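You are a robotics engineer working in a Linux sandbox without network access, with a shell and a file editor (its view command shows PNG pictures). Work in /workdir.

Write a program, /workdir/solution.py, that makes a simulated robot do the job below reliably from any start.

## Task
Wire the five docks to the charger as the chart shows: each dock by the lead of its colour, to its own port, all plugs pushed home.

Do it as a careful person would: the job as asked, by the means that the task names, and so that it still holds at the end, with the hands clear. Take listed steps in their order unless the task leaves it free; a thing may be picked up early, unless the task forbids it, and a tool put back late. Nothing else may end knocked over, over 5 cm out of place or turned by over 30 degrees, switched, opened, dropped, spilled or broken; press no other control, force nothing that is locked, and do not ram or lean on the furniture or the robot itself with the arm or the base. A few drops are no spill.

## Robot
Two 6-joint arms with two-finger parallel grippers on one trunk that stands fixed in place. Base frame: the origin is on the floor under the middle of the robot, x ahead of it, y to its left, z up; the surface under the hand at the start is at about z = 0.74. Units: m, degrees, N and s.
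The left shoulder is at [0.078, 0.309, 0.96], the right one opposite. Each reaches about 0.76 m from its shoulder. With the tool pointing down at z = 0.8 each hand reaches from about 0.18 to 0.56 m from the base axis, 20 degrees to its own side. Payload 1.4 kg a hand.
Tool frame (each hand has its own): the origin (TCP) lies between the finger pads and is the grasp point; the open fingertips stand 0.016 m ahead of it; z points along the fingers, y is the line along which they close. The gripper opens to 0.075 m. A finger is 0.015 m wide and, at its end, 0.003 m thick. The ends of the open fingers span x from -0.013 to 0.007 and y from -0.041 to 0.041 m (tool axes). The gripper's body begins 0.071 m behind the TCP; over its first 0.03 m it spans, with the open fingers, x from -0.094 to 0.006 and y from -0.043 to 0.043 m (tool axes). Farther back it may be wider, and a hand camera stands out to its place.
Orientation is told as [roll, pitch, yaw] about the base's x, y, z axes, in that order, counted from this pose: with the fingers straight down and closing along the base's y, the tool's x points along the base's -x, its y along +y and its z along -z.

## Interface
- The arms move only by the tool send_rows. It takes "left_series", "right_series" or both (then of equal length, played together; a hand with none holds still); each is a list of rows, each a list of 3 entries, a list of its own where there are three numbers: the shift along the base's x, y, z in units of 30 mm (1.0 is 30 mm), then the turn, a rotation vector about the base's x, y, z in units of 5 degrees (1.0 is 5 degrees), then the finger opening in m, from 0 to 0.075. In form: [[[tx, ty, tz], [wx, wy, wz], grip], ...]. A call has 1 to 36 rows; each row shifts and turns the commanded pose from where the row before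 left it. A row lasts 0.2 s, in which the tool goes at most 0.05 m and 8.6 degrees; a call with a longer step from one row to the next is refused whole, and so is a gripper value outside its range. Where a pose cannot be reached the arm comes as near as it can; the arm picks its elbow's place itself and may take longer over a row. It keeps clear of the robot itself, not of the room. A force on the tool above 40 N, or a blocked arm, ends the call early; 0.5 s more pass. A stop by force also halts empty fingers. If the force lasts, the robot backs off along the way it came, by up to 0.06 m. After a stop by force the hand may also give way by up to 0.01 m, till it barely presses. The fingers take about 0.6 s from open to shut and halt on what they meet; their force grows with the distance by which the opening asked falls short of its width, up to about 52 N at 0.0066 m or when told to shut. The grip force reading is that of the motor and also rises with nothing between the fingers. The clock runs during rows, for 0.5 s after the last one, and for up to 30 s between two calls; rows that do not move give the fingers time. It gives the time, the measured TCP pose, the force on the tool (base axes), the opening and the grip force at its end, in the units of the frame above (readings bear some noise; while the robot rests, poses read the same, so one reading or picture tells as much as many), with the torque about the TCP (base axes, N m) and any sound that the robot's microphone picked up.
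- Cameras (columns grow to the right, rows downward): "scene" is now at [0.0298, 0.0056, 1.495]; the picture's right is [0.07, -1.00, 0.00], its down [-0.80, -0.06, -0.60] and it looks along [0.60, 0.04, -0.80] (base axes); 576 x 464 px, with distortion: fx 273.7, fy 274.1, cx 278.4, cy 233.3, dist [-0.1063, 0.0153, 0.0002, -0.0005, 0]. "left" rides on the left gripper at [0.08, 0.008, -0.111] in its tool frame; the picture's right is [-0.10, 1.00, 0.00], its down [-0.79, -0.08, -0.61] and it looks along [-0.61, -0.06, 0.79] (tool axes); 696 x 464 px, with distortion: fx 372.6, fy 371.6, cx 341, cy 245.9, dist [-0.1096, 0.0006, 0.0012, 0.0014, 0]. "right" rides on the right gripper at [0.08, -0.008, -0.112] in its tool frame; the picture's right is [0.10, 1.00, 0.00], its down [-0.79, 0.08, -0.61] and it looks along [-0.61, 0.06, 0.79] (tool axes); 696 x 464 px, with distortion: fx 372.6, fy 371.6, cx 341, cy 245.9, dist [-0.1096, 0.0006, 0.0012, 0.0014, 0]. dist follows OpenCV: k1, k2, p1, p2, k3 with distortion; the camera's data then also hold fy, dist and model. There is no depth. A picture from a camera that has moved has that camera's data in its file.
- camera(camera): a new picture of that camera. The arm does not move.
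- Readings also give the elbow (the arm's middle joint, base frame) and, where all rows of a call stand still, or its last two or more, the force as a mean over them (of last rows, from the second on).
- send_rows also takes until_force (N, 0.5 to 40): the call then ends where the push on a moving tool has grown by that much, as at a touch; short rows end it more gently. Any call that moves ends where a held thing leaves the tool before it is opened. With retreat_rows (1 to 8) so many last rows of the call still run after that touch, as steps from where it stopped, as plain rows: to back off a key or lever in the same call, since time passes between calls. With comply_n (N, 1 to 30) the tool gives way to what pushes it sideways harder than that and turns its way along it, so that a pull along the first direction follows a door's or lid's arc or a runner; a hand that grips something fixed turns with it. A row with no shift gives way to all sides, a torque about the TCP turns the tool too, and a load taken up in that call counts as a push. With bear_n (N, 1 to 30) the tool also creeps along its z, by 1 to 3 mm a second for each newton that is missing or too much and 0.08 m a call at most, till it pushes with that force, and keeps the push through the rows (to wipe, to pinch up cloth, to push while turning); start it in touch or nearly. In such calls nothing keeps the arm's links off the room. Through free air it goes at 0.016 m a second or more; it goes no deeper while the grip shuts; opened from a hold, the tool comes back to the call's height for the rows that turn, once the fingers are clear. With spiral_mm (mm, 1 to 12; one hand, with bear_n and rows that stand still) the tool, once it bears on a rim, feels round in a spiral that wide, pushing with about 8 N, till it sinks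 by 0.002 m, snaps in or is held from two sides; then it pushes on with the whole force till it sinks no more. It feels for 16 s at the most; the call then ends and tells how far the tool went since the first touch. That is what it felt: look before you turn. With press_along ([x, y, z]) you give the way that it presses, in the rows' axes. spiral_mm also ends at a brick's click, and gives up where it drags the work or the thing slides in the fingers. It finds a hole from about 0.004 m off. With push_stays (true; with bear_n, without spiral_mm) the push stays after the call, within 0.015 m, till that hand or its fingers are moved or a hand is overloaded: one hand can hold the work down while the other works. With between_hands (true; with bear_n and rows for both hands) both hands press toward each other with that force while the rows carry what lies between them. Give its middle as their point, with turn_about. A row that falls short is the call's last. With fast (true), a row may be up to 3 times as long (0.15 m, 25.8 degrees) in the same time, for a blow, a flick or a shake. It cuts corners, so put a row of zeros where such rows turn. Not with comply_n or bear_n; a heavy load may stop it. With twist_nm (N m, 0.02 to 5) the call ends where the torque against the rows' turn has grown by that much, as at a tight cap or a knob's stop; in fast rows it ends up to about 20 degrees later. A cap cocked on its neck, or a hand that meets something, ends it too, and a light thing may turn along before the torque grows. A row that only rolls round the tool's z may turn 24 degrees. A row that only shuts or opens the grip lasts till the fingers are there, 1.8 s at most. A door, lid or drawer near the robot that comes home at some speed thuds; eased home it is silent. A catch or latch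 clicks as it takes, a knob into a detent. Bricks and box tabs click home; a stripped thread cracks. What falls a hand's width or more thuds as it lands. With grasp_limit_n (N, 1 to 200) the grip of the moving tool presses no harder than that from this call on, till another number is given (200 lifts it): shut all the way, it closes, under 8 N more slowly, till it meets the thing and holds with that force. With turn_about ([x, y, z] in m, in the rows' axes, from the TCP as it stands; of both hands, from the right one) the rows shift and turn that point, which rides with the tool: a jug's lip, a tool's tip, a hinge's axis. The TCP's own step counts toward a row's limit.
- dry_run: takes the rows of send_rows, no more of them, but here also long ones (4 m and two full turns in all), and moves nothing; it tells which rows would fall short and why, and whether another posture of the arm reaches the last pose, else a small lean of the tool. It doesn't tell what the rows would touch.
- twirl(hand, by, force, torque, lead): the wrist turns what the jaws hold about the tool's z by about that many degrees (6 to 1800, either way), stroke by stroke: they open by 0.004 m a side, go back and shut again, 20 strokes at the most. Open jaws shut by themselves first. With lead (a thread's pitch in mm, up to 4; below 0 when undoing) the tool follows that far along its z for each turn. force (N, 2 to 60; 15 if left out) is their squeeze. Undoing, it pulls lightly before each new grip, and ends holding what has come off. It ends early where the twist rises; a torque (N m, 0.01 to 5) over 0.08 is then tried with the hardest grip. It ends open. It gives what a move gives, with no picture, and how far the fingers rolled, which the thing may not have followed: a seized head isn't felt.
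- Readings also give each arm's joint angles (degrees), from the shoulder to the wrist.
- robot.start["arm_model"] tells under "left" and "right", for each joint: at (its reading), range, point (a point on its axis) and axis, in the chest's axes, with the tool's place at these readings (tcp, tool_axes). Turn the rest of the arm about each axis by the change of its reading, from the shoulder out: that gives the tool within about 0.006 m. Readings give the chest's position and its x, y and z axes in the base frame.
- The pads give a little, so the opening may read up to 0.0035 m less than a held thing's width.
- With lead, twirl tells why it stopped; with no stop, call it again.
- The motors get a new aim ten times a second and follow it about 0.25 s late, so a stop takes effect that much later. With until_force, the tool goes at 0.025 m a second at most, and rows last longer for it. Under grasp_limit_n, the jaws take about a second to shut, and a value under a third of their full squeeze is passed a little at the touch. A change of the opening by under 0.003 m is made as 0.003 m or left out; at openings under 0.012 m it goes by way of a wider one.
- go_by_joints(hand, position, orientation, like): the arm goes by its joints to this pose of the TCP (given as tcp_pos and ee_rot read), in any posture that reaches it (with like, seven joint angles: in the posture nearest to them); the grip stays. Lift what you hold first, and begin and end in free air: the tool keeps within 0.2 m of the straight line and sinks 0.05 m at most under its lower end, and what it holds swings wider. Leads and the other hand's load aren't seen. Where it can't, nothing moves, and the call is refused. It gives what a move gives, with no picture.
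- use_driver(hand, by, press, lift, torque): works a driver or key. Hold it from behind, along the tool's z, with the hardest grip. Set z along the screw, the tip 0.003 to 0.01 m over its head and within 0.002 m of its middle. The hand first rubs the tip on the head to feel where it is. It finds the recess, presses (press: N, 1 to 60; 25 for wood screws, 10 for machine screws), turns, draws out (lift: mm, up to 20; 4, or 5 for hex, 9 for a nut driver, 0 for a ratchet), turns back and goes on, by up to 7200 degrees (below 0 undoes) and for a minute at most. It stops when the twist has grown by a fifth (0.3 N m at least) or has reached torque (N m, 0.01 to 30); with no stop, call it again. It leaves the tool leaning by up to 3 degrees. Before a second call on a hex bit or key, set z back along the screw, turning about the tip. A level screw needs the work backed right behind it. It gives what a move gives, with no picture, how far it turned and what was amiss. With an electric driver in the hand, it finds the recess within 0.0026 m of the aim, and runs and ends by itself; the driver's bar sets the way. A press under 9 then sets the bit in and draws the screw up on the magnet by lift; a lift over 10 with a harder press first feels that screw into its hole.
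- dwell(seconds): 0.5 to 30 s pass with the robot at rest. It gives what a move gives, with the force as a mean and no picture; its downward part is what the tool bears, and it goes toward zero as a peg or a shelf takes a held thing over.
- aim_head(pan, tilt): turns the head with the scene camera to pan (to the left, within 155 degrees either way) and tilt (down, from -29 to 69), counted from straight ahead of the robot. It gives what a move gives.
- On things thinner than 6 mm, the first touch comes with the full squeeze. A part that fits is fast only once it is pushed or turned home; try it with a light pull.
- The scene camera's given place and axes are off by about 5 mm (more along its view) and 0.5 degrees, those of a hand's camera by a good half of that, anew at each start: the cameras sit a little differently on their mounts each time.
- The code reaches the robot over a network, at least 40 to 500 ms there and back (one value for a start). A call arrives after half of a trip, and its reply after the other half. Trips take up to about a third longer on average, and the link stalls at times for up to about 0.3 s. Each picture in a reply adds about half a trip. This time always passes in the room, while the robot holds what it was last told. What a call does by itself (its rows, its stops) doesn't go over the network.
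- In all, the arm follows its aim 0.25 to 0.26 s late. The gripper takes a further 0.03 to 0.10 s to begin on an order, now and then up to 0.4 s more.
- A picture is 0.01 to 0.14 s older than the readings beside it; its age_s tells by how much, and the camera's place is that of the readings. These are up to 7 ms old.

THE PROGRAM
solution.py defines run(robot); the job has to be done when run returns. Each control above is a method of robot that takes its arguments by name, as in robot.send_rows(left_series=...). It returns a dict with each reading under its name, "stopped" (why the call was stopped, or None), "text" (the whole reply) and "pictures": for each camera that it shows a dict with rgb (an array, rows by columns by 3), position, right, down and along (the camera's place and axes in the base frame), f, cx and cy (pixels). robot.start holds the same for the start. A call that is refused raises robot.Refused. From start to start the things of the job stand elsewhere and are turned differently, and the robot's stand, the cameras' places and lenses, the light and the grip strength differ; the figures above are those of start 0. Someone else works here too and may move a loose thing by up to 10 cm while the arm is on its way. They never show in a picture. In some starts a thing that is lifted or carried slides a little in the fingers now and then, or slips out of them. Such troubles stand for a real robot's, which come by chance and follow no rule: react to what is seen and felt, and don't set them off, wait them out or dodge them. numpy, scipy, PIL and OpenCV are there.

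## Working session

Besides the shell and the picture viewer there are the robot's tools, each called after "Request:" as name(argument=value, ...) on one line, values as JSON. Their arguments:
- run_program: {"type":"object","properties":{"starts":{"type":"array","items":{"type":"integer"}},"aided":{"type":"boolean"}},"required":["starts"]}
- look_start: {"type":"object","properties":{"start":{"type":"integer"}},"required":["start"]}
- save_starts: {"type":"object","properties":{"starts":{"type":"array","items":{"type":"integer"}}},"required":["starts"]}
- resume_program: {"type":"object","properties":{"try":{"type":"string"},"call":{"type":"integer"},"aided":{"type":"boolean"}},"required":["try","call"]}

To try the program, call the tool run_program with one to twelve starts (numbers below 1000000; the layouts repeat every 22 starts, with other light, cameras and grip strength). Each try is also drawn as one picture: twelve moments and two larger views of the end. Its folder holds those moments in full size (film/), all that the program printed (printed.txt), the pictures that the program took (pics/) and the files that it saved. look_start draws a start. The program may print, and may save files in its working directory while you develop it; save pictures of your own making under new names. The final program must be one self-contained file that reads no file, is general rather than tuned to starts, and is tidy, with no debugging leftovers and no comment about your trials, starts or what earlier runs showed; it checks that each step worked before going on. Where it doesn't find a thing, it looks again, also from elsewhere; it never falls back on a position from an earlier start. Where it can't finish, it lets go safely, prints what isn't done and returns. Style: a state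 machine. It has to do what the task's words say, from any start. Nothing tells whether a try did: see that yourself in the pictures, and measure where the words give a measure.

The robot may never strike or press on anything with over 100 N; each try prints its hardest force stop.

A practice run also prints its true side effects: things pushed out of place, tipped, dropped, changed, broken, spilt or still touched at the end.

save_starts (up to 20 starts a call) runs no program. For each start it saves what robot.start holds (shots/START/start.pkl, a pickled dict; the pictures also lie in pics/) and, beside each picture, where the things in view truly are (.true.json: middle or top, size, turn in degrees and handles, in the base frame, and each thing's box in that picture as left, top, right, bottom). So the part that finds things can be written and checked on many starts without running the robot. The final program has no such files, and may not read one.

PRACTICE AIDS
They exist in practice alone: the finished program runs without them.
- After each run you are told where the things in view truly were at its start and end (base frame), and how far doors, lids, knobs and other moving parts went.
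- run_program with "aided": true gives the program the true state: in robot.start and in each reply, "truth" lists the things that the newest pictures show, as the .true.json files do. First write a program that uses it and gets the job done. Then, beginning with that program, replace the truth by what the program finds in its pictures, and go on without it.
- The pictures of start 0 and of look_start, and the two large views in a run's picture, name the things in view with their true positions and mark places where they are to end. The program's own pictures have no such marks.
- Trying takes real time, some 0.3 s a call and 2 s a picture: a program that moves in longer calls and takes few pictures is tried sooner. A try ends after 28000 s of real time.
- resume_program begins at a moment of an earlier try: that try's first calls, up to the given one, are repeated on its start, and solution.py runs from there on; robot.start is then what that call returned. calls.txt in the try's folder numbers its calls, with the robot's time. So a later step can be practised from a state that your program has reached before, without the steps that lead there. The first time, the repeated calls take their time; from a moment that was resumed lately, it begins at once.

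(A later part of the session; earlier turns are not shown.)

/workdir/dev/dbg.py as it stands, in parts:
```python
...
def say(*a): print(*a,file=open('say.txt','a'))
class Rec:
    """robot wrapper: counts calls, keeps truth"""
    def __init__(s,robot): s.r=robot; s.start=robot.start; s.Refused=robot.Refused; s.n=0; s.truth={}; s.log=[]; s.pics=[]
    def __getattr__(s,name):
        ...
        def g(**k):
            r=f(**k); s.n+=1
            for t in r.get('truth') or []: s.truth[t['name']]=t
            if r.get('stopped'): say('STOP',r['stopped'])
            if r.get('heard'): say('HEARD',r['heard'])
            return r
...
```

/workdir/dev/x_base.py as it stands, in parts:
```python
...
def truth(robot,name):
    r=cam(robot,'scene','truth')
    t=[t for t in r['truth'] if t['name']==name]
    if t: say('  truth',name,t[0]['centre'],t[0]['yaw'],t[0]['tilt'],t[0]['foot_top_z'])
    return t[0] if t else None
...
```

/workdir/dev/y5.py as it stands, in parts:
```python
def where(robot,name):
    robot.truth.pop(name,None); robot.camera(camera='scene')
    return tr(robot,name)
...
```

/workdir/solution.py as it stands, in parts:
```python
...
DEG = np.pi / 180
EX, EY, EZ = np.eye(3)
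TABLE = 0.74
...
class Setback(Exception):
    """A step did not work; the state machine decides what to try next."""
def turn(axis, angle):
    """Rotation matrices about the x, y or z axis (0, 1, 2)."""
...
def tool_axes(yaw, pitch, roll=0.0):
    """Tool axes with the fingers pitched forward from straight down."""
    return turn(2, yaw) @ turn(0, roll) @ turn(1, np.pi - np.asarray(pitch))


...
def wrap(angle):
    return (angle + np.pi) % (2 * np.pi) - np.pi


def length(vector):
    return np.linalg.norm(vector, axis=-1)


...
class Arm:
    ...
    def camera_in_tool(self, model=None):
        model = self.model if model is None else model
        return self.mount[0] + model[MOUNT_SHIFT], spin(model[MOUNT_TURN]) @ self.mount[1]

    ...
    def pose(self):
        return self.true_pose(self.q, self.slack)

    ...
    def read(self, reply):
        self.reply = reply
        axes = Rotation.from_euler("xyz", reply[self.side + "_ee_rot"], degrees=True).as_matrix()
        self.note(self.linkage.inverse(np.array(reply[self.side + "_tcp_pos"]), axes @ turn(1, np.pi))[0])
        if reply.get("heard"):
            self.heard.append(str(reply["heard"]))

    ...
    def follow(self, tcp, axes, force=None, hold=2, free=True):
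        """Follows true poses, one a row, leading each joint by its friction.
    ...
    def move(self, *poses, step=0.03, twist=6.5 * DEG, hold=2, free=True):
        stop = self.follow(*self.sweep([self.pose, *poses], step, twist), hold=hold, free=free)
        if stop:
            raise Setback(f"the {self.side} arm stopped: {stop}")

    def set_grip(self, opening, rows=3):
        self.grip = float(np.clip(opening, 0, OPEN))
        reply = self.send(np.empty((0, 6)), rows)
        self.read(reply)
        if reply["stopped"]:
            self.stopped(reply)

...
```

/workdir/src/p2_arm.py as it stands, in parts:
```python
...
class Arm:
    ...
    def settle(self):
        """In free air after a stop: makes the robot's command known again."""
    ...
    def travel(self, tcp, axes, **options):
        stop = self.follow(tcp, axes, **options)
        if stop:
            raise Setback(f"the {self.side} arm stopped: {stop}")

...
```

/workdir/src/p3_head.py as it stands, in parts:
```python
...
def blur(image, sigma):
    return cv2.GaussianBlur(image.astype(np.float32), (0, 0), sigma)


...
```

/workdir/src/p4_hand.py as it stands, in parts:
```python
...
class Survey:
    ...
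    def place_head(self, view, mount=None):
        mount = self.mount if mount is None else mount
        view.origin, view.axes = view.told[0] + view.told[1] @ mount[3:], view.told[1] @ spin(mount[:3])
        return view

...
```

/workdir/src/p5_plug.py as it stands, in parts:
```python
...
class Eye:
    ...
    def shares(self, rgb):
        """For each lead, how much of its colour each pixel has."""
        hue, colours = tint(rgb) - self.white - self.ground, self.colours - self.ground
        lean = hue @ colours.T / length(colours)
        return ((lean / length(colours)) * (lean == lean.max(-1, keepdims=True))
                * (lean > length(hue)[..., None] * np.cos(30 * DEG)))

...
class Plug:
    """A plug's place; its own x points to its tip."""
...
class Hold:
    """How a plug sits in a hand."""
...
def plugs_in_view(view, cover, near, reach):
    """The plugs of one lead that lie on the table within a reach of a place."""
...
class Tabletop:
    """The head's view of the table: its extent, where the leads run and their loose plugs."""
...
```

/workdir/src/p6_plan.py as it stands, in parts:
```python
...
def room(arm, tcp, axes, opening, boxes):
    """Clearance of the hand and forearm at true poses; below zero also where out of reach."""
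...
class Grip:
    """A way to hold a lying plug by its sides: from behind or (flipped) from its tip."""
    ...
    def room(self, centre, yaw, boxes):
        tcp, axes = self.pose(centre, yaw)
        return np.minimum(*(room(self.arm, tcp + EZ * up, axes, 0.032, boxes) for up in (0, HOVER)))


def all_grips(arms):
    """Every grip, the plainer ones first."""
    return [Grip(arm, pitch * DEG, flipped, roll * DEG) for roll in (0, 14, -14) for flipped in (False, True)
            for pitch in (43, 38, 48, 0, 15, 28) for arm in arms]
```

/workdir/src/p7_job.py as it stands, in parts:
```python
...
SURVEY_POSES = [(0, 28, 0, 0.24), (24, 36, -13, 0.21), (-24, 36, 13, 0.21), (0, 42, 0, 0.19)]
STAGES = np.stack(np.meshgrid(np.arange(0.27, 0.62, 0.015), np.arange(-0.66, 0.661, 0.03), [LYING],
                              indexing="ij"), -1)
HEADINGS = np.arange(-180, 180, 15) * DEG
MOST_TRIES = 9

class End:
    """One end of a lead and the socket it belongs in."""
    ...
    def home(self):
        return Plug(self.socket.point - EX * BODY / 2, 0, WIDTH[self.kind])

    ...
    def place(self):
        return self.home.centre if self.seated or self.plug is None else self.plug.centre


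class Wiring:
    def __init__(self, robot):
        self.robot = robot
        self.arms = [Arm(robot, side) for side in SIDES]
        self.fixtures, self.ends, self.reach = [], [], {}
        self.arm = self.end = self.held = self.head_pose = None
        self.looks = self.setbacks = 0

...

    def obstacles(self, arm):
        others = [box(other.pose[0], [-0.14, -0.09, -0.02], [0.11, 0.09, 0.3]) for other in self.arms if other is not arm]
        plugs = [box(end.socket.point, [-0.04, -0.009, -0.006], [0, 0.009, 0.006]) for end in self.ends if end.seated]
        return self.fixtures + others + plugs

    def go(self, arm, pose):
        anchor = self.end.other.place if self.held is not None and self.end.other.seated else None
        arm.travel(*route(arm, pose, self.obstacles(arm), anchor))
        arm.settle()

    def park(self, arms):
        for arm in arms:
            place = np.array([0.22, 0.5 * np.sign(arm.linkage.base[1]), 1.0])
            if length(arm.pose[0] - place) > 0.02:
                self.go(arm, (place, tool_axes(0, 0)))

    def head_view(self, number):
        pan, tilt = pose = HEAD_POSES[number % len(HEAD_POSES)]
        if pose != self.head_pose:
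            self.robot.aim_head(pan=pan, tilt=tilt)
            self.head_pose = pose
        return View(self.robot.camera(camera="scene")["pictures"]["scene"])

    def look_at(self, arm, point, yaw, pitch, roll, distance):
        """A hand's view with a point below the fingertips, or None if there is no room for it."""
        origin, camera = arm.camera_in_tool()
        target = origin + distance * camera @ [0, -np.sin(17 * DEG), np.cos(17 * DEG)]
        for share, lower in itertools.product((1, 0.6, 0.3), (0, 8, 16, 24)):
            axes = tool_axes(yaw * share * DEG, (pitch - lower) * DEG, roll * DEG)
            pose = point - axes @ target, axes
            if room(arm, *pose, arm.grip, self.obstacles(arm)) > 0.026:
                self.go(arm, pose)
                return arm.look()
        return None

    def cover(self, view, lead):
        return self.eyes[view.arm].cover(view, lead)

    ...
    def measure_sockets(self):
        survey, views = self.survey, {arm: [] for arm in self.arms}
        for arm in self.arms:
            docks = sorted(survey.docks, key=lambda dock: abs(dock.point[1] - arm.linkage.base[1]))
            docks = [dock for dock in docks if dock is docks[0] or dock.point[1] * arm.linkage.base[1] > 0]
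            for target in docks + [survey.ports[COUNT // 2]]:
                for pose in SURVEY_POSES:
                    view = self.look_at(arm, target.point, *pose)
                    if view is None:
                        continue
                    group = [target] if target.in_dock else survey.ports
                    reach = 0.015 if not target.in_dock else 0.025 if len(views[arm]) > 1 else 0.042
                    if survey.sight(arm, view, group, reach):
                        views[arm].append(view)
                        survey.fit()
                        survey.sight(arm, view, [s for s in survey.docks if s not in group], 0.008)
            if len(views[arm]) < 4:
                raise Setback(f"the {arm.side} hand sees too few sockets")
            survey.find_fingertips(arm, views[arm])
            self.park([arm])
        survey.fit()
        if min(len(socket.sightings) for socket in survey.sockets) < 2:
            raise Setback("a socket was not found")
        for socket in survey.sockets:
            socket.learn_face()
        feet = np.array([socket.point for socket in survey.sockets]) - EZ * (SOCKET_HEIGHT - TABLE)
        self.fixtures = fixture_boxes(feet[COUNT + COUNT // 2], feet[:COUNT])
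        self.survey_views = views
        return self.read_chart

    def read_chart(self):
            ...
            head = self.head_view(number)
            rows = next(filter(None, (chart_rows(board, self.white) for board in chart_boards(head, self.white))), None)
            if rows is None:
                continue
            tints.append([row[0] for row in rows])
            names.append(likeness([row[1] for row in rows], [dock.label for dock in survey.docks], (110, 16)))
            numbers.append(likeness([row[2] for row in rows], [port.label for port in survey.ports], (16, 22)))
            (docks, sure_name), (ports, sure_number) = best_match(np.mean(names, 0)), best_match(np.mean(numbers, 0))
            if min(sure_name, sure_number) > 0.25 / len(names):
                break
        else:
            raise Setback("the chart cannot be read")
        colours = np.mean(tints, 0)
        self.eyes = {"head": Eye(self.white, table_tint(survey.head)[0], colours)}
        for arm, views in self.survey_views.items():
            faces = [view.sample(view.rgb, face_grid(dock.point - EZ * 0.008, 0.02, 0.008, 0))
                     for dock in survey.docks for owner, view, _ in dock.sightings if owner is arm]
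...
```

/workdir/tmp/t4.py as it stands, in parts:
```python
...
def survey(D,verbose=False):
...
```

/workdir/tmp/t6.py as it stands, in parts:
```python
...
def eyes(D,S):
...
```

```bash
cd /workdir && python3 - <<'E'
s=open('src/p7_job.py').read()
head=s[:s.index('    def look_at')]
mid=s[s.index('    def cover(self'):]
head=head.replace('MOST_TRIES = 9','''LOOK_POSES = [(0, 0, 0, 0.2), (0, 12, 0, 0.2), (0, -12, 0, 0.2), (30, 0, 0, 0.2), (-30, 0, 0, 0.2),
              (0, 24, 0, 0.21), (0, 12, 0, 0.26), (0, 28, 0, 0.28), (0, 0, 0, 0.33)]
STROKES = [(20, 0), (23, 4), (25, 4)]           # newtons of push, degrees of rocking
MOST_TRIES = 12''')
head=head.replace('''        self.arm = self.end = self.held = self.head_pose = None
''','''        self.grips = all_grips(self.arms)
        self.end = self.grip = self.hold = self.head_pose = None
''').replace('self.held is not None','self.hold is not None')
head=head.replace('''    def obstacles(self, arm):
        others = [box(other.pose[0], [-0.14, -0.09, -0.02], [0.11, 0.09, 0.3]) for other in self.arms if other is not arm]
        plugs = [box(end.socket.point, [-0.04, -0.009, -0.006], [0, 0.009, 0.006]) for end in self.ends if end.seated]
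        return self.fixtures + others + plugs
''','''    def fixed(self):
        return self.fixtures + [box(end.socket.point, [-0.04, -0.009, -0.006], [0, 0.009, 0.006])
                                for end in self.ends if end.seated]

    def obstacles(self, arm):
        return self.fixed() + [box(other.pose[0], [-0.14, -0.09, -0.02], [0.11, 0.09, 0.3])
                               for other in self.arms if other is not arm]
''')
look='''    def look_at(self, arm, point, poses):
        """A hand's view of a point from the first pose that has room, if any has."""
        origin, camera = arm.camera_in_tool()
        for yaw, pitch, roll, distance in poses:
            axes = tool_axes(yaw * DEG, pitch * DEG, roll * DEG)
            tcp = point - axes @ (origin + distance * camera @ [0, -np.sin(17 * DEG), np.cos(17 * DEG)])
            if room(arm, tcp, axes, arm.grip, self.obstacles(arm)) > 0.026:
                self.go(arm, (tcp, axes))
                return arm.look()
        return None

'''
mid=mid.replace('''                for pose in SURVEY_POSES:
                    view = self.look_at(arm, target.point, *pose)
''','''                for yaw, pitch, roll, distance in SURVEY_POSES:
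                    view = self.look_at(arm, target.point, [(yaw * share, pitch - lower, roll, distance)
                                                            for share in (1, 0.6, 0.3) for lower in (0, 8, 16, 24)])
''').replace('0.25 / len(names)','0.18 / len(names)')
tail='''    def choose(self):
        """Looks the table over and picks the plug to deal with next."""
        self.park(self.arms)
        self.table = Tabletop(self.survey.place_head(self.head_view(self.looks)), self.eyes["head"], self.fixed())
        for flat, small in zip(self.ends[::2], self.ends[1::2]):
            ends = [end for end in (small, flat) if not end.seated]
            plugs = sorted(self.table.plugs[flat.lead][:len(ends)], key=lambda plug: plug.width)
            for end, plug in itertools.zip_longest(ends, plugs):
                end.plug = plug
        ends = [end for end in self.ends if not end.seated and end.tries < MOST_TRIES]
        if not ends:
            return self.report
        self.end = min(ends, key=End.rank)
        self.end.tries += 1
        return self.locate

    def locate(self):
        """Finds the plug exactly, from above."""
        end = self.end
        if end.plug is None:
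            self.looks += 1
            raise Setback(f"{end.name} is not in view")
        arm = (self.best_grip(end) or [None])[0]
        arm = arm.arm if arm else None
        for arm in sorted(self.arms, key=lambda other: (other is not arm, abs(other.linkage.base[1] - end.place[1]))):
            self.park([other for other in self.arms if other is not arm])
            view = self.look_at(arm, end.place, LOOK_POSES)
            plugs = plugs_in_view(view, self.cover(view, end.lead), end.place, 0.08) if view else []
            if plugs:
                plug = min(plugs, key=lambda plug: length(plug.centre - end.place) + 0.1 * (plug.kind != end.kind))
                if plug.kind != end.kind and not end.other.seated:
                    end.plug, self.end = end.other.plug, end.other
                self.end.plug = plug
                return self.plan
        raise Setback(f"{end.name} is not where it was seen")

    # -- choosing a grip

    def open_grips(self, plug):
        boxes = self.fixed()
        return (grip for grip in self.grips if grip.room(plug.centre, plug.yaw, boxes) > 0.004)

    def reach_map(self, grip):
        """Where on the table, and at which headings, a grip has room."""
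        key = grip.arm, grip.pitch, grip.roll
        if key not in self.reach:
            plain = Grip(grip.arm, grip.pitch, roll=grip.roll)
            self.reach[key] = np.stack([plain.room(STAGES, yaw, self.fixtures) for yaw in HEADINGS], -1) > 0.008
        return np.roll(self.reach[key], len(HEADINGS) // 2 * grip.flipped, -1)

    def pushers(self, end):
        """The arms that can push a plug into this socket."""
        def fit(arm):
            return min(room(arm, *Grip(arm, pitch).pose(end.home.centre - EX * back, 0), 0.03, self.fixtures)
                       for pitch in PUSH_PITCH + np.array([-4, 4]) * DEG for back in (0, 0.022))
        return [arm for arm in self.arms if fit(arm) > 0] or [max(self.arms, key=fit)]

    def best_grip(self, end, tow=False):
        """A grip for a plug, with the place to set it down if it cannot go home in that grip."""
        plug, pushers = end.plug, self.pushers(end)
        grips = list(self.open_grips(plug))
        for grip in grips:
            if grip.can_push and grip.arm in pushers and not tow:
                return grip, None
        moves, from_other = STAGES - plug.centre, STAGES - end.other.place
        cells = tuple(np.moveaxis(((STAGES - MAP[0, 0]) / CELL).round().astype(int)[..., :2], -1, 0))
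        others = np.delete(self.table.shares, end.lead, -1).max(-1) < 0.3
        clear = cv2.distanceTransform(others.astype(np.uint8), cv2.DIST_L2, 3)[cells] * CELL
        cost = (length(moves) + 0.5 * (-moves @ plug.axes[:, 0]).clip(0) + 8 * (0.025 - clear).clip(0)
                + 20 * (0.06 - self.table.inland[cells]).clip(0))
        if tow:
            cost += 20 * (max(length(plug.centre - end.other.place), LEASH + 0.04) + 0.07 - length(from_other)).clip(0)
            cost = cost[..., None] + STAGES[..., :1]
        else:
            cost += 0.5 * length(STAGES - end.home.centre)
            cost += 20 * (length(from_other) - LEASH + 0.03).clip(0) * end.other.seated
            ready = np.max([ndimage.uniform_filter(self.reach_map(Grip(arm, PUSH_PITCH)) * 1.0, (3, 3, 5),
                                                   mode=("constant", "constant", "wrap")) for arm in pushers], 0)
            cost = cost[..., None] + 1.5 * (1 - ready)
        cost = cost + 0.02 * abs(wrap(HEADINGS - np.arctan2(from_other[..., 1:2], from_other[..., :1])))
        options = []
        for grip in [grip for grip in grips if not grip.roll] or grips:
            if sum(other.arm is grip.arm and other.flipped == grip.flipped and other.pitch < grip.pitch for other in grips) < 2:
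                turns = abs(wrap(HEADINGS + np.pi * grip.flipped) - wrap(plug.yaw + np.pi * grip.flipped))
                total = np.where(self.reach_map(grip) & (turns < 170 * DEG), cost + 0.04 * turns + 0.03 * grip.pitch, np.inf)
                for at in zip(*np.unravel_index(np.argsort(total, None)[:40], total.shape)):
                    if np.isfinite(total[at]) and grip.room(STAGES[at[:2]], HEADINGS[at[2]], self.fixed()) > 0.006:
                        options.append((total[at], grip, Plug(STAGES[at[:2]], HEADINGS[at[2]], plug.width)))
                        break
        return min(options, key=lambda option: option[0])[1:] if options else None

    def plan(self):
        end, other = self.end, self.end.other
        self.towing = (not other.seated and other.plug is not None and end.tows < 3
                       and not any(self.open_grips(other.plug)))
        choice = self.best_grip(end, self.towing)
        if choice is None:
            if other.seated or other.plug is None or self.towing:
                raise Setback(f"no room to take {end.name}")
            self.end = other
            return self.locate
        self.grip, self.stage = choice
        end.tows += self.towing
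        return self.grasp

    # -- states: handling a plug

    def refit(self, view, guess, doubt):
        plug, error = fit_plug(guess, doubt, [(view, self.cover(view, self.end.lead))])
        if error > 0.25:
            raise Setback(f"{self.end.name} does not show where it should")
        return plug

    def grasp(self):
        end, grip, arm = self.end, self.grip, self.grip.arm
        self.park([other for other in self.arms if other is not arm])
        arm.grip = WIDTH[end.kind] + 0.016
        tcp, axes = grip.pose(end.plug.centre, end.plug.yaw)
        self.go(arm, (tcp + EZ * HOVER, axes))
        arm.move((tcp + EZ * 0.025, axes), step=0.015)
        plug = self.refit(arm.look(), end.plug, [0.0003, 0.005, 0.002, 3 * DEG, 0.001, 1 * DEG])
        tcp, axes = grip.pose(plug.centre, plug.yaw)
        arm.move((tcp + EZ * 0.015, axes), (tcp, axes), step=0.008, free=False)
        arm.set_grip(0, 4)
        plug.centre += arm.pose[1][:, 1] * ((arm.pose[0] - plug.centre) @ arm.pose[1][:, 1])
        self.hold = Hold(plug, arm.pose)
        if abs(arm.width + 0.001 - WIDTH[end.kind]) > 0.002:
            raise Setback(f"the fingers closed to {arm.width} m on {end.name}")
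        arm.move((arm.pose[0] + EZ * 0.04, axes), step=0.015, free=False)
        return self.set_aside if self.stage else self.carry

    def put_down(self, arm, tcp, axes):
        self.go(arm, (tcp + EZ * 0.04, axes))
        arm.move((tcp + EZ * 0.001, axes), step=0.012, free=False)
        self.hold = None
        arm.set_grip(arm.width + 0.016)
        arm.move((tcp + EZ * HOVER, axes), step=0.02)

    def set_aside(self):
        self.put_down(self.grip.arm, *self.grip.pose(self.stage.centre, self.stage.yaw))
        self.end.plug = self.stage
        self.end.tries += 1
        return self.choose if self.towing or self.end.tries > MOST_TRIES else self.locate

    def see_hold(self):
        """Looks how the plug sits in the hand; gives the view and the plug in it."""
        view = self.grip.arm.look()
        plug = self.refit(view, self.hold.plug(view.tool), [0.0003, 0.002, 0.003, 2 * DEG, 0.001, 6 * DEG])
        self.hold = Hold(plug, view.tool)
        return view, plug

    def facing(self, tip):
        """The tool's pose that holds the plug straight with its tip at a point."""
        axes = tool_axes(0, np.clip(self.hold.level_pitch, *PITCH_RANGE))
        return tip - axes @ (self.hold.centre + self.hold.axes[:, 0] * NOSE), axes

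    def back_off(self, tcp, axes, most):
        """How far, up to some most, the hand has room to draw back from a pose."""
        arm = self.grip.arm
        backs = np.arange(most, 0.005, -0.003)
        return backs[np.argmax(np.r_[room(arm, tcp - np.outer(backs[:-1], EX), axes, 0.02, self.fixtures) > 0, True])]

    def carry(self):
        arm = self.grip.arm
        self.see_hold()
        tcp, axes = self.facing(self.end.socket.point)
        self.go(arm, (tcp - EX * self.back_off(tcp, axes, 0.03) + EZ * 0.01, axes))
        return self.align

    def miss(self):
        """How far the plug's tip is from the socket, as the hand's camera sees it."""
        socket = self.end.socket
        view, plug = self.see_hold()
        near = [other for other in self.survey.sockets if other.in_dock == socket.in_dock
                and length(other.point - socket.point) < 0.04]
        hidden = (self.eyes[view.arm].shares(blur(view.rgb, 1)).max(-1) > 0.35).astype(np.float32)
        shift, score = face_shift(view, near, hidden)
        if score < 0.3:
            raise Setback(f"the socket for {self.end.name} does not show")
        return plug.tip - socket.point - shift

    def align(self):
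        """Taps the socket's face with the plug's tip till it lands in the socket's mouth."""
        arm, point = self.grip.arm, self.end.socket.point
        tcp, axes = self.facing(point)
        back = self.back_off(tcp, axes, 0.02)
        for _ in range(7):
            arm.move((tcp - EX * back, axes), step=0.012, free=False)
            arm.travel(np.linspace(tcp - EX * back * 0.8, tcp + EX * 0.002, 6), np.array([axes] * 6),
                       force=(np.outer([0, 0, 0, 0, 1.5, 3], EX), point), hold=3)
            miss = self.miss() * [0, 1, 1]
            if abs(miss).max() < 0.001:
                self.aim = tcp, axes
                return self.push
            tcp = tcp - miss
        raise Setback(f"{self.end.name} does not come to its socket")

    def push(self):
        """Pushes in strokes of growing force till the plug snaps home."""
        arm, point = self.grip.arm, self.end.socket.point
        tcp, axes = self.aim
        for force, rocking in STROKES:
            arm.heard.clear()
            pushes = np.r_[np.linspace(0.25, 1, 8), np.ones(6), 0.7, 0.4, 0.1, 0] * force
            rocks = turn(1, np.r_[np.zeros(7), np.sin(np.arange(1, 7) * np.pi / 3), np.zeros(5)] * rocking * DEG)
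            arm.follow(point + rocks @ (tcp - point) + EX * 0.006, rocks @ axes, (np.outer(pushes, EX), point), hold=0)
            if any("snap" in sound for sound in arm.heard):
                return self.release
            self.miss()
        raise Setback(f"{self.end.name} does not snap home")

    def release(self):
        arm = self.grip.arm
        tcp, axes = arm.pose
        arm.follow(tcp[None], axes[None], hold=2, free=False)
        self.hold, self.end.seated = None, True
        arm.set_grip(arm.width + 0.012)
        arm.move((tcp + [-0.01, 0, 0.045], axes), step=0.02, free=False)
        arm.settle()
        print(f"{self.end.name} is home")
        return self.choose

    # -- states: trouble and the end

    def recover(self):
        """Sets down what a hand holds, and frees both hands."""
        try:
            if self.hold is not None:
                arm = self.grip.arm
                tcp, axes = arm.pose
                if tcp[2] > TABLE + 0.022:
                    arm.move((tcp - EX * self.back_off(tcp, axes, 0.03), axes), step=0.012, free=False)
                    arm.settle()
                    plug = self.hold.plug(arm.pose)
                    tcp, axes = arm.pose
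                    if arm.width > 0.004:
                        self.put_down(arm, tcp - EZ * (plug.centre[2] - LYING), axes)
        except (Setback, self.robot.Refused) as trouble:
            print(f"recover: {trouble}")
        self.hold = None
        for arm in self.arms:
            if arm.grip < 0.005:
                arm.set_grip(arm.width + 0.016)
            if arm.pose[0][2] < TABLE + HOVER:
                arm.move((arm.pose[0] + EZ * 0.045, arm.pose[1]), step=0.015, free=False)
            arm.settle()
        return self.choose if self.ends else self.find_layout

    def report(self):
        left = [end.name for end in self.ends if not end.seated] if self.ends else ["all the wiring"]
        print("not done: " + ", ".join(left) if left else "all five docks are wired")


def run(robot):
    Wiring(robot).run()
'''
open('src/p7_job.py','w').write(head+look+mid.rstrip('\n')+'\n\n'+tail)
E
cat > dev/hooks.py <<'E'

import time, traceback
LOG=[]
def TR(w,end):
    return w.robot.truth.get(f"{end.name.split()[1]} {end.kind} plug")
def cmp(w,end,p):
    t=TR(w,end)
    if not t: return 'no truth'
    d=(p.centre-np.array(t['centre']))@turn(2,p.yaw)*1e3
    return 'at %s yaw %.0f | err %s yaw %.1f tilt %.1f (true %d) w %.1f'%(p.centre.round(3),p.yaw/DEG,d.round(1),wrap(p.yaw-(t['yaw']+90)*DEG)/DEG,p.tilt/DEG-(t['tilt']-90),t['tilt']-90,p.width*1e3)
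def slim(v):
    u=copy.copy(v); u.arm=v.arm.side; u.rgb=cv2.imencode('.png',v.rgb)[1]; return u.__dict__
_fit=fit_plug
def fit_plug(g,d,s):
    p,e=_fit(g,d,s); fit_plug.err=e; return p,e
_fs=face_shift
def face_shift(*a):
    r=_fs(*a); face_shift.r=r; return r
class Dev(Wiring):
    def run(self):
        self.t0=time.time()
        for name in 'find_layout measure_sockets read_chart choose locate plan grasp set_aside carry align push release recover report search inspect'.split():
            if hasattr(self,name): setattr(self,name,self.logged(name,getattr(self,name)))
        try: Wiring.run(self)
        except Exception: say(traceback.format_exc()); raise
        finally:
            keep=dict(log=LOG,models={a.side:a.model for a in self.arms},start={k:v for k,v in self.robot.start.items()})
            if self.ends:
                keep['eyes']={getattr(k,'side',k):e.__dict__ for k,e in self.eyes.items()}
                keep['sockets']=[dict(point=s.point,face=s.face,in_dock=s.in_dock) for s in self.survey.sockets]
            pickle.dump(keep,open('log.pkl','wb'))
            say('END calls',self.robot.n,'real %.0f'%(time.time()-self.t0),'cpu %.0f'%time.process_time(),'setbacks',self.setbacks,'seated',sum(e.seated for e in self.ends))
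    def logged(self,name,f):
        def g():
            say('--',name,'#%d'%self.robot.n,'t=%.0f'%self.robot.clock,self.end.name if self.end else '')
            try: r=f()
            except (Setback,self.robot.Refused) as t:
                say('!! SETBACK',t); raise
            e=self.end
            if name=='measure_sockets': say(np.array([s.point for s in self.survey.sockets[:6]]).round(4).tolist(),[len(s.sightings) for s in self.survey.sockets])
            if name in('choose','locate') and e and e.plug and r.__name__!='report': say('   ',e.name,cmp(self,e,e.plug))
            if name=='plan' and r.__name__=='grasp':
                g=self.grip; say('    grip',g.arm.side,round(g.pitch/DEG),'flip'*g.flipped,round(g.roll/DEG),'stage',self.stage and (self.stage.centre[:2],round(self.stage.yaw/DEG)),'tow'*self.towing)
            if name=='grasp': say('    width',self.grip.arm.width,'hold',(self.hold.centre*1e3).round(1))
            return r
        g.__name__=name
        return g
    def refit(self,view,guess,doubt):
        rec=dict(view=slim(view),guess=guess.__dict__.copy(),lead=self.end.lead,kind=self.end.kind,truth=TR(self,self.end),n=self.robot.n,held=self.hold is not None,socket=self.end.socket.point); LOG.append(rec)
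        try: p=Wiring.refit(self,view,guess,doubt)
        except Setback: say('    refit failed %.2f'%fit_plug.err,cmp(self,self.end,guess)); raise
        rec['plug']=p.__dict__.copy(); h=Hold(p,view.tool)
        say('    refit #%d %.2f'%(self.robot.n,fit_plug.err),cmp(self,self.end,p),'| hold',(h.centre*1e3).round(1),'lp %.0f'%(h.level_pitch/DEG)); return p
    def miss(self):
        m=Wiring.miss(self); t=TR(self,self.end); true=None
        if t:
            tip=np.array(t['centre'])+0.023*np.array([1,np.sin((t['yaw']+90)*DEG),np.sin((t['tilt']-90)*DEG)])
            s=self.end.socket.point; D=getattr(self,'D',None)
            if D is None:
                c=self.survey.ports[2].point-[.565,-.005,0]; D=self.D=np.r_[np.round(c[:2]/.05)*.05,0]
            S=np.array([[.485,.38],[.485,.29],[.565,-.25],[.485,-.39],[.485,-.48]]+[[.565,.067-.036*k] for k in range(5)])
            S=np.c_[S,[.774]*10]+D; true=((tip-S[length(S-s).argmin()])*1e3).round(1)
        say('      miss',(m*1e3).round(1),'true',true,'shift',(face_shift.r[0]*1e3).round(1),'score %.2f'%face_shift.r[1],'F',self.grip.arm.reply[self.grip.arm.side+'_contact_force']); return m
def run(robot):
    Dev(Rec(robot)).run()
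E
python3 - <<'E'
s=open('/workdir/dev/dbg.py').read()
s=s.replace("s.n=0; s.truth={};","s.n=0; s.clock=0; s.truth={};").replace("r=f(**k); s.n+=1","r=f(**k); s.n+=1; s.clock=r.get('clock',s.clock)")
open('/workdir/dev/dbg.py','w').write(s)
E
cat > build.sh <<'E'
#!/bin/bash
cd /workdir
if [ "$1" = final ]; then cat src/p*.py > solution.py; else cat src/p*.py dev/dbg.py dev/hooks.py $1 > solution.py; fi
python3 -m py_compile solution.py
E
chmod +x build.sh; ./build.sh; wc -l solution.py
```

```text
1597 solution.py
```

Request:
run_program(starts=[0], aided=true)

```text
start 0: the program crashed; ended at 133 s after 64 calls; force stops 0; side effects: none; picture: runs/027_start0/film.png
truly, at the start (base frame, m): blue lead middle [0.449, -0.026, 0.743]; blue flat plug middle [0.45, 0.218, 0.745], turned -1.0 degrees; blue small plug middle [0.456, -0.27, 0.746], turned -178.0 degrees; green lead middle [0.451, -0.186, 0.744]; green flat plug middle [0.519, 0.048, 0.746], turned -17.0 degrees; green small plug middle [0.393, -0.422, 0.745], turned 166.0 degrees; pink lead middle [0.514, -0.037, 0.742]; pink flat plug middle [0.516, 0.209, 0.745], turned 0.0 degrees; pink small plug middle [0.511, -0.283, 0.745], turned 180.0 degrees; yellow lead middle [0.332, -0.012, 0.742]; yellow flat plug middle [0.344, 0.234, 0.745], turned -3.0 degrees; yellow small plug middle [0.32, -0.258, 0.745], turned 177.0 degrees; red lead middle [0.389, -0.079, 0.742]; red flat plug middle [0.402, 0.167, 0.745], turned -3.0 degrees; red small plug middle [0.377, -0.323, 0.745], turned 177.0 degrees; cordless toothbrush middle [0.533, 0.38, 0.883], turned -90.0 degrees
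truly, at the end (base frame, m): blue lead middle [0.449, -0.026, 0.743]; blue flat plug middle [0.45, 0.218, 0.745], turned -1.0 degrees; blue small plug middle [0.456, -0.27, 0.746], turned -178.0 degrees; green lead middle [0.451, -0.186, 0.744]; green flat plug middle [0.519, 0.048, 0.746], turned -17.0 degrees; green small plug middle [0.393, -0.422, 0.745], turned 166.0 degrees; pink lead middle [0.514, -0.037, 0.742]; pink flat plug middle [0.516, 0.209, 0.745], turned 0.0 degrees; pink small plug middle [0.511, -0.283, 0.745], turned 180.0 degrees; yellow lead middle [0.332, -0.012, 0.742]; yellow flat plug middle [0.344, 0.234, 0.745], turned -3.0 degrees; yellow small plug middle [0.32, -0.258, 0.745], turned 177.0 degrees; red lead middle [0.389, -0.079, 0.742]; red flat plug middle [0.402, 0.167, 0.745], turned -3.0 degrees; red small plug middle [0.377, -0.323, 0.745], turned 177.0 degrees; cordless nail buffer middle [0.533, -0.48, 0.861], turned -90.0 degrees
chart: the blue lead joins dock 1 and port 2, from the left
chart: the green lead joins dock 2 and port 1, from the left
chart: the pink lead joins dock 3 and port 4, from the left
chart: the yellow lead joins dock 4 and port 3, from the left
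chart: the red lead joins dock 5 and port 5, from the left
Traceback (most recent call last):
  File "solution.py", line 1597, in run
    Dev(Rec(robot)).run()
    ~~~~~~~~~~~~~~~~~~~^^
  File "solution.py", line 1556, in run
    try: Wiring.run(self)
         ~~~~~~~~~~^^^^^^
  File "solution.py", line 1131, in run
    state = state()
  File "solution.py", line 1568, in g
    try: r=f()
           ~^^
  File "solution.py", line 1264, in choose
    self.end = min(ends, key=End.rank)
                             ^^^^^^^^
AttributeError: type object 'End' has no attribute 'rank'
```

```bash
cd /workdir && python3 - <<'E'
def sub(f,a,b,n=1):
    s=open(f).read(); assert a in s,(f,a); open(f,'w').write(s.replace(a,b,n))
sub('src/p7_job.py','''else self.plug.centre

''','''else self.plug.centre

    def rank(self):
        """Leads that lie the right way round go first, each by the end that leaves less slack."""
        span = self.socket.point - self.other.socket.point
        return (self.tries // 5, not self.other.seated, (self.place - self.other.place) @ span < 0,
                length(span), -length(self.socket.point - self.other.place))

''')
E
./build.sh; cat runs/027_start0/say.txt | head
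```

```text
-- find_layout #0 t=0 
-- measure_sockets #4 t=8 
[[0.4819, 0.3802, 0.7741], [0.4817, 0.2903, 0.774], [0.5603, -0.2479, 0.7739], [0.4816, -0.3872, 0.7742], [0.4818, -0.4769, 0.774], [0.5622, 0.0683, 0.774]] [6, 7, 8, 7, 7, 6, 8, 8, 8, 6]
-- read_chart #62 t=131 
-- choose #63 t=131 
Traceback (most recent call last):
  File "solution.py", line 1556, in run
    try: Wiring.run(self)
         ~~~~~~~~~~^^^^^^
  File "solution.py", line 1131, in run
```

Request:
run_program(starts=[0], aided=true)

```text
start 0: the program crashed; ended at 372 s after 166 calls; force stops 2, the hardest at 40 N; side effects: none; picture: runs/028_start0/film.png
truly, at the start (base frame, m): blue lead middle [0.449, -0.026, 0.743]; blue flat plug middle [0.45, 0.218, 0.745], turned -1.0 degrees; blue small plug middle [0.456, -0.27, 0.746], turned -178.0 degrees; green lead middle [0.451, -0.186, 0.744]; green flat plug middle [0.519, 0.048, 0.746], turned -17.0 degrees; green small plug middle [0.393, -0.422, 0.745], turned 166.0 degrees; pink lead middle [0.514, -0.037, 0.742]; pink flat plug middle [0.516, 0.209, 0.745], turned 0.0 degrees; pink small plug middle [0.511, -0.283, 0.745], turned 180.0 degrees; yellow lead middle [0.332, -0.012, 0.742]; yellow flat plug middle [0.344, 0.234, 0.745], turned -3.0 degrees; yellow small plug middle [0.32, -0.258, 0.745], turned 177.0 degrees; red lead middle [0.389, -0.079, 0.742]; red flat plug middle [0.402, 0.167, 0.745], turned -3.0 degrees; red small plug middle [0.377, -0.323, 0.745], turned 177.0 degrees; cordless toothbrush middle [0.533, 0.38, 0.883], turned -90.0 degrees
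truly, at the end (base frame, m): blue lead middle [0.436, -0.026, 0.743]; blue flat plug middle [0.449, 0.217, 0.745], turned -4.0 degrees; blue small plug middle [0.454, -0.272, 0.746], turned -174.0 degrees; green lead middle [0.445, -0.185, 0.744]; green flat plug middle [0.515, 0.045, 0.745], turned -25.0 degrees; green small plug middle [0.393, -0.422, 0.745], turned 166.0 degrees; pink lead middle [0.455, -0.101, 0.755]; pink flat plug middle [0.551, -0.041, 0.774], turned -90.0 degrees; pink small plug middle [0.551, -0.25, 0.773], turned -90.0 degrees; yellow lead middle [0.332, -0.012, 0.742]; yellow flat plug middle [0.344, 0.234, 0.745], turned -3.0 degrees; yellow small plug middle [0.32, -0.258, 0.745], turned 177.0 degrees; red lead middle [0.386, -0.079, 0.742]; red flat plug middle [0.402, 0.166, 0.745], turned -4.0 degrees; red small plug middle [0.377, -0.323, 0.745], turned 177.0 degrees; cordless nail buffer middle [0.533, -0.48, 0.861], turned -90.0 degrees
chart: the blue lead joins dock 1 and port 2, from the left
chart: the green lead joins dock 2 and port 1, from the left
chart: the pink lead joins dock 3 and port 4, from the left
chart: the yellow lead joins dock 4 and port 3, from the left
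chart: the red lead joins dock 5 and port 5, from the left
the pink lead's dock plug is home
push: the pink lead's charger plug does not snap home
the pink lead's charger plug is home
Traceback (most recent call last):
  File "solution.py", line 1603, in run
    Dev(Rec(robot)).run()
    ~~~~~~~~~~~~~~~~~~~^^
  File "solution.py", line 1562, in run
    try: Wiring.run(self)
         ~~~~~~~~~~^^^^^^
  File "solution.py", line 1137, in run
    state = state()
  File "solution.py", line 1574, in g
    try: r=f()
           ~^^
  File "solution.py", line 1280, in locate
    arm = (self.best_grip(end) or [None])[0]
           ~~~~~~~~~~~~~~^^^^^
  File "solution.py", line 1334, in best_grip
    ready = np.max([ndimage.uniform_filter(self.reach_map(Grip(arm, PUSH_PITCH)) * 1.0, (3, 3, 5),
                    ~~~~~~~~~~~~~~~~~~~~~~^^^^^^^^^^^^^^^^^^^^^^^^^^^^^^^^^^^^^^^^^^^^^^^^^^^^^^^^
RuntimeError: sequence argument must have length equal to input rank
```

```bash
cd /workdir && sed -n '1,/Traceback/p' runs/028_start0/say.txt | cut -c1-220; tail -1 runs/028_start0/say.txt
```

```text
-- find_layout #0 t=0 
-- measure_sockets #4 t=8 
[[0.4808, 0.3799, 0.7741], [0.4806, 0.2902, 0.774], [0.5603, -0.2475, 0.7738], [0.4817, -0.3868, 0.7742], [0.4819, -0.4765, 0.774], [0.562, 0.0684, 0.774]] [6, 7, 8, 7, 7, 6, 8, 8, 8, 7]
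-- read_chart #62 t=132 
-- choose #63 t=132 
    the pink lead's dock plug at [ 0.507 -0.276  0.745] yaw -90 | err [-6.9 -4.1  0.5] yaw 0.0 tilt 0.0 (true 0) w 22.7
-- locate #64 t=132 the pink lead's dock plug
    the pink lead's dock plug at [ 0.509 -0.28   0.746] yaw -91 | err [-2.7 -2.5  0.5] yaw -0.7 tilt 0.0 (true 0) w 12.3
-- plan #66 t=139 the pink lead's dock plug
    grip right 43  0 stage None 
-- grasp #66 t=139 the pink lead's dock plug
    refit #69 0.01 at [ 0.51  -0.28   0.745] yaw -90 | err [-2.7 -1.3 -0.1] yaw -0.4 tilt -0.7 (true 0) w 12.5 | hold [19.   0.3 31.5] lp 44
    width 0.012 hold [ 2.2  0.  14.5]
-- carry #72 t=155 the pink lead's dock plug
    refit #73 0.18 at [ 0.512 -0.28   0.781] yaw -92 | err [-3.  -0.8 -2.6] yaw -1.4 tilt -3.7 (true 0) w 11.4 | hold [ 5.3 -0.2 17.8] lp 47
-- align #74 t=161 the pink lead's dock plug
    refit #77 0.19 at [ 0.54  -0.246  0.776] yaw -7 | err [-2.5  1.9 -4.8] yaw -7.0 tilt -5.1 (true 5) w 10.1 | hold [ 5.6  0.1 18.1] lp 47
      miss [ 2.8 -1.   2. ] true [0. 2. 9.] shift [ 0.  -0.2  0.3] score 0.68 F [-11.9, -0.2, 3.6]
    refit #80 0.20 at [ 0.54  -0.245  0.772] yaw -9 | err [-2.6  2.4 -5.9] yaw -8.5 tilt -2.4 (true 5) w 9.5 | hold [ 5.9  0.2 18.4] lp 44
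      miss [ 2.7 -1.  -0.7] true [0. 2. 6.] shift [ 0.  -0.2  0. ] score 0.71 F [-10.4, 0.2, 3.8]
    refit #83 0.21 at [ 0.54  -0.244  0.774] yaw -10 | err [-2.7  2.2 -6.2] yaw -9.8 tilt 0.4 (true 5) w 8.8 | hold [ 6.2  0.2 18.7] lp 42
      miss [ 2.4 -0.4  2. ] true [0. 3. 8.] shift [ 0.  -0.5  0.2] score 0.67 F [-12.3, 0.0, 2.6]
    refit #86 0.21 at [ 0.54  -0.243  0.771] yaw -10 | err [-2.6  2.2 -6.1] yaw -9.8 tilt 0.7 (true 5) w 8.7 | hold [ 6.2  0.1 18.6] lp 41
      miss [ 2.5  0.5 -1. ] true [0. 4. 5.] shift [ 0.  -0.4  0.4] score 0.70 F [-12.1, -0.6, 4.1]
-- push #86 t=184 the pink lead's dock plug
    refit #88 0.21 at [ 0.539 -0.244  0.766] yaw -10 | err [-3.6  2.1 -6.5] yaw -10.3 tilt 0.2 (true 4) w 8.7 | hold [ 6.2  0.2 18.7] lp 41
      miss [ 1.6 -1.3 -6.5] true [ 0.   3.  -0.4] shift [ 0.   0.3 -0.1] score 0.64 F [-6.8, 1.0, 3.1]
STOP stopped in row 14 (right hand): the arm was blocked; the commanded pose is now the measured one
    refit #90 0.20 at [ 0.546 -0.246  0.767] yaw -12 | err [-2.7  3.7 -4.9] yaw -10.5 tilt 1.7 (true 5) w 8.5 | hold [ 6.1  0.2 18.6] lp 41
      miss [ 8.6 -4.1 -4.8] true [ 6.  -0.4  0. ] shift [0.  1.2 0.8] score 0.58 F [-3.9, -0.1, -0.3]
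STOP stopped in row 13 (right hand): the arm was blocked; the commanded pose is now the measured one
HEARD snap
-- release #91 t=199 the pink lead's dock plug
-- choose #95 t=206 the pink lead's dock plug
    the pink lead's charger plug at [0.51  0.188 0.745] yaw 85 | err [-0.9  5.6  0.5] yaw -1.0 tilt 0.0 (true 0) w 22.3
-- locate #97 t=210 the pink lead's charger plug
    the pink lead's charger plug at [0.512 0.189 0.746] yaw 86 | err [0.6 4.5 0.5] yaw 0.5 tilt 0.2 (true 0) w 15.5
-- plan #99 t=216 the pink lead's charger plug
    grip left 38  0 stage None 
-- grasp #99 t=216 the pink lead's charger plug
    refit #102 0.01 at [0.513 0.189 0.748] yaw 86 | err [0.6 3.  2.5] yaw -0.3 tilt -0.7 (true 0) w 16.5 | hold [17.2 -0.6 36.1] lp 39
    width 0.0156 hold [ 3.1  0.  18.4]
-- carry #105 t=232 the pink lead's charger plug
    refit #106 0.03 at [0.516 0.189 0.788] yaw 84 | err [0.5 1.9 2.3] yaw -1.0 tilt 1.1 (true 0) w 16.0 | hold [ 3.9 -0.1 19.5] lp 37
-- align #107 t=238 the pink lead's charger plug
    refit #110 0.04 at [ 0.541 -0.039  0.783] yaw -3 | err [-1.1  1.5  0.5] yaw -2.5 tilt 1.5 (true 1) w 17.1 | hold [ 3.9  0.1 19.4] lp 35
      miss [ 2.4 -1.6  9.4] true [ 0.  -0.   9.4] shift [0.  0.6 1.1] score 0.80 F [-16.1, 9.3, 3.3]
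    refit #113 0.04 at [ 0.542 -0.039  0.774] yaw -3 | err [-1.5  1.5  0.2] yaw -1.8 tilt 1.3 (true 1) w 17.1 | hold [ 4.  -0.  19.6] lp 36
      miss [ 3.1 -1.5  0.3] true [ 1.  -0.4  0.4] shift [0.  0.5 0.9] score 0.78 F [-14.6, 8.4, 1.2]
    refit #116 0.03 at [ 0.541 -0.037  0.774] yaw -2 | err [-1.5  2.   0.8] yaw -2.4 tilt 1.6 (true 1) w 17.0 | hold [ 3.9 -0.  19.5] lp 35
      miss [2.1 0.9 0. ] true [ 0.   2.  -0.6] shift [0.  0.7 0.8] score 0.80 F [-14.4, 8.6, 2.8]
-- push #116 t=255 the pink lead's charger plug
    refit #118 0.04 at [ 0.54  -0.037  0.77 ] yaw -3 | err [-2.5  1.1  0.6] yaw -3.1 tilt 1.4 (true 0) w 17.0 | hold [ 3.9 -0.1 19.5] lp 35
      miss [ 1.1  1.5 -4.2] true [ 0.  3. -5.] shift [0.  0.  0.4] score 0.81 F [-9.2, 6.4, 0.7]
STOP stopped in row 10 (left hand): the force on the tool passed its limit at 40 N (the readings are from after the stop); the commanded pose is now the measured one
    refit #120 0.05 at [ 0.541 -0.035  0.768] yaw -2 | err [-1.3  2.1  1.9] yaw -1.8 tilt 2.6 (true -2) w 17.1 | hold [ 4.   0.1 19.7] lp 35
      miss [ 2.3  3.3 -7.7] true [ 0.   4.  -8.8] shift [0.  0.6 1.8] score 0.75 F [4.6, -5.1, 0.1]
STOP stopped in row 11 (left hand): the force on the tool passed its limit at 40 N (the readings are from after the stop); the commanded pose is now the measured one
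    refit #122 0.10 at [ 0.556 -0.035  0.781] yaw 1 | err [6.3 2.  0.6] yaw 0.9 tilt 69.5 (true -58) w 18.4 | hold [ 4.8  0.1 20.8] lp 27
      miss [17.3  4.7 10.7] true [  8.    4.  -13.5] shift [0.  0.4 0.5] score 0.81 F [2.6, -1.4, 0.3]
!! SETBACK the pink lead's charger plug does not snap home
-- recover #122 t=268 the pink lead's charger plug
-- choose #128 t=282 the pink lead's charger plug
    the pink lead's charger plug at [ 0.517 -0.011  0.745] yaw -15 | err [-4.4  0.5 -0.5] yaw 7.0 tilt 3.0 (true -3) w 20.2
-- locate #130 t=288 the pink lead's charger plug
    the pink lead's charger plug at [ 0.52  -0.013  0.745] yaw -23 | err [-1.  -0.2 -0.5] yaw -1.2 tilt 2.6 (true -3) w 16.2
-- plan #132 t=295 the pink lead's charger plug
    grip left 43  0 stage None 
-- grasp #132 t=295 the pink lead's charger plug
    refit #135 0.03 at [ 0.52  -0.013  0.746] yaw -21 | err [-1.   0.1 -0.4] yaw 0.9 tilt 2.7 (true -3) w 16.6 | hold [14.5 -1.1 34.6] lp 43
    width 0.016 hold [ 4.5  0.  15.4]
-- carry #138 t=309 the pink lead's charger plug
    refit #139 0.19 at [ 0.519 -0.013  0.782] yaw -19 | err [-2.   0.1 -2. ] yaw 1.9 tilt 0.8 (true -3) w 16.4 | hold [ 5.9  0.2 16.9] lp 45
-- align #140 t=312 the pink lead's charger plug
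    refit #143 0.20 at [ 0.542 -0.04   0.779] yaw -3 | err [-0.1  1.5 -2.5] yaw -3.4 tilt -3.5 (true 0) w 17.5 | hold [ 5.4 -0.4 16.5] lp 49
      miss [ 3.4 -3.1  2.6] true [ 0. -1.  7.] shift [0.  0.8 0.5] score 0.81 F [-13.7, 7.7, 2.3]
    refit #146 0.17 at [ 0.542 -0.035  0.779] yaw -3 | err [ 0.   1.6 -0.4] yaw -3.5 tilt 3.1 (true -1) w 17.7 | hold [ 3.8 -0.2 15.1] lp 43
      miss [3.6 2.  5.1] true [0.  4.  4.6] shift [0.  0.7 0.4] score 0.82 F [-12.0, 7.1, 4.2]
    refit #149 0.10 at [ 0.543 -0.04   0.774] yaw -5 | err [ 0.   1.5 -0.1] yaw -4.7 tilt 3.2 (true 0) w 17.4 | hold [ 3.8 -0.6 15.2] lp 43
      miss [ 4.6 -2.6  1. ] true [ 1. -0.  0.] shift [0.  0.7 0.3] score 0.80 F [-11.9, 8.0, 2.4]
    refit #152 0.12 at [ 0.542 -0.035  0.771] yaw -4 | err [0.1 1.3 0.5] yaw -4.5 tilt 3.8 (true -1) w 17.5 | hold [ 3.8 -0.6 15.2] lp 43
      miss [ 3.6  2.1 -1.8] true [ 0.   5.  -3.4] shift [0.  0.9 0.4] score 0.79 F [-13.5, 8.3, 2.5]
    refit #155 0.11 at [ 0.542 -0.036  0.773] yaw -4 | err [-0.3  1.9 -0.1] yaw -4.2 tilt 2.8 (true 0) w 17.6 | hold [ 3.9 -0.5 15.3] lp 43
      miss [ 3.3  1.1 -0.2] true [ 0.  3. -1.] shift [0.  0.7 0.2] score 0.79 F [-12.8, 7.9, 3.2]
    refit #158 0.12 at [ 0.542 -0.037  0.774] yaw -4 | err [-0.1  1.8 -0.1] yaw -3.7 tilt 3.2 (true 0) w 17.4 | hold [ 3.8 -0.5 15.3] lp 42
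      miss [3.5 0.1 0.9] true [0. 2. 0.] shift [0.  0.7 0.4] score 0.80 F [-13.8, 8.4, 1.9]
-- push #158 t=347 the pink lead's charger plug
    refit #160 0.10 at [ 0.542 -0.039  0.772] yaw -5 | err [-0.6  1.4 -0.8] yaw -3.7 tilt 3.6 (true -1) w 17.4 | hold [ 3.9 -0.4 15.4] lp 42
      miss [ 3.9 -1.3 -0.8] true [ 1.   0.6 -1.4] shift [0.  0.4 0.1] score 0.81 F [-9.0, 7.1, 3.1]
HEARD snap
-- release #161 t=359 the pink lead's charger plug
-- choose #164 t=365 the pink lead's charger plug
    the yellow lead's dock plug at [ 0.317 -0.253  0.745] yaw -90 | err [-5.  -3.3  0.5] yaw 3.0 tilt 0.0 (true 0) w 17.4
-- locate #166 t=371 the yellow lead's dock plug
Traceback (most recent call last):
END calls 166 real 497 cpu 27 setbacks 1 seated 2
```

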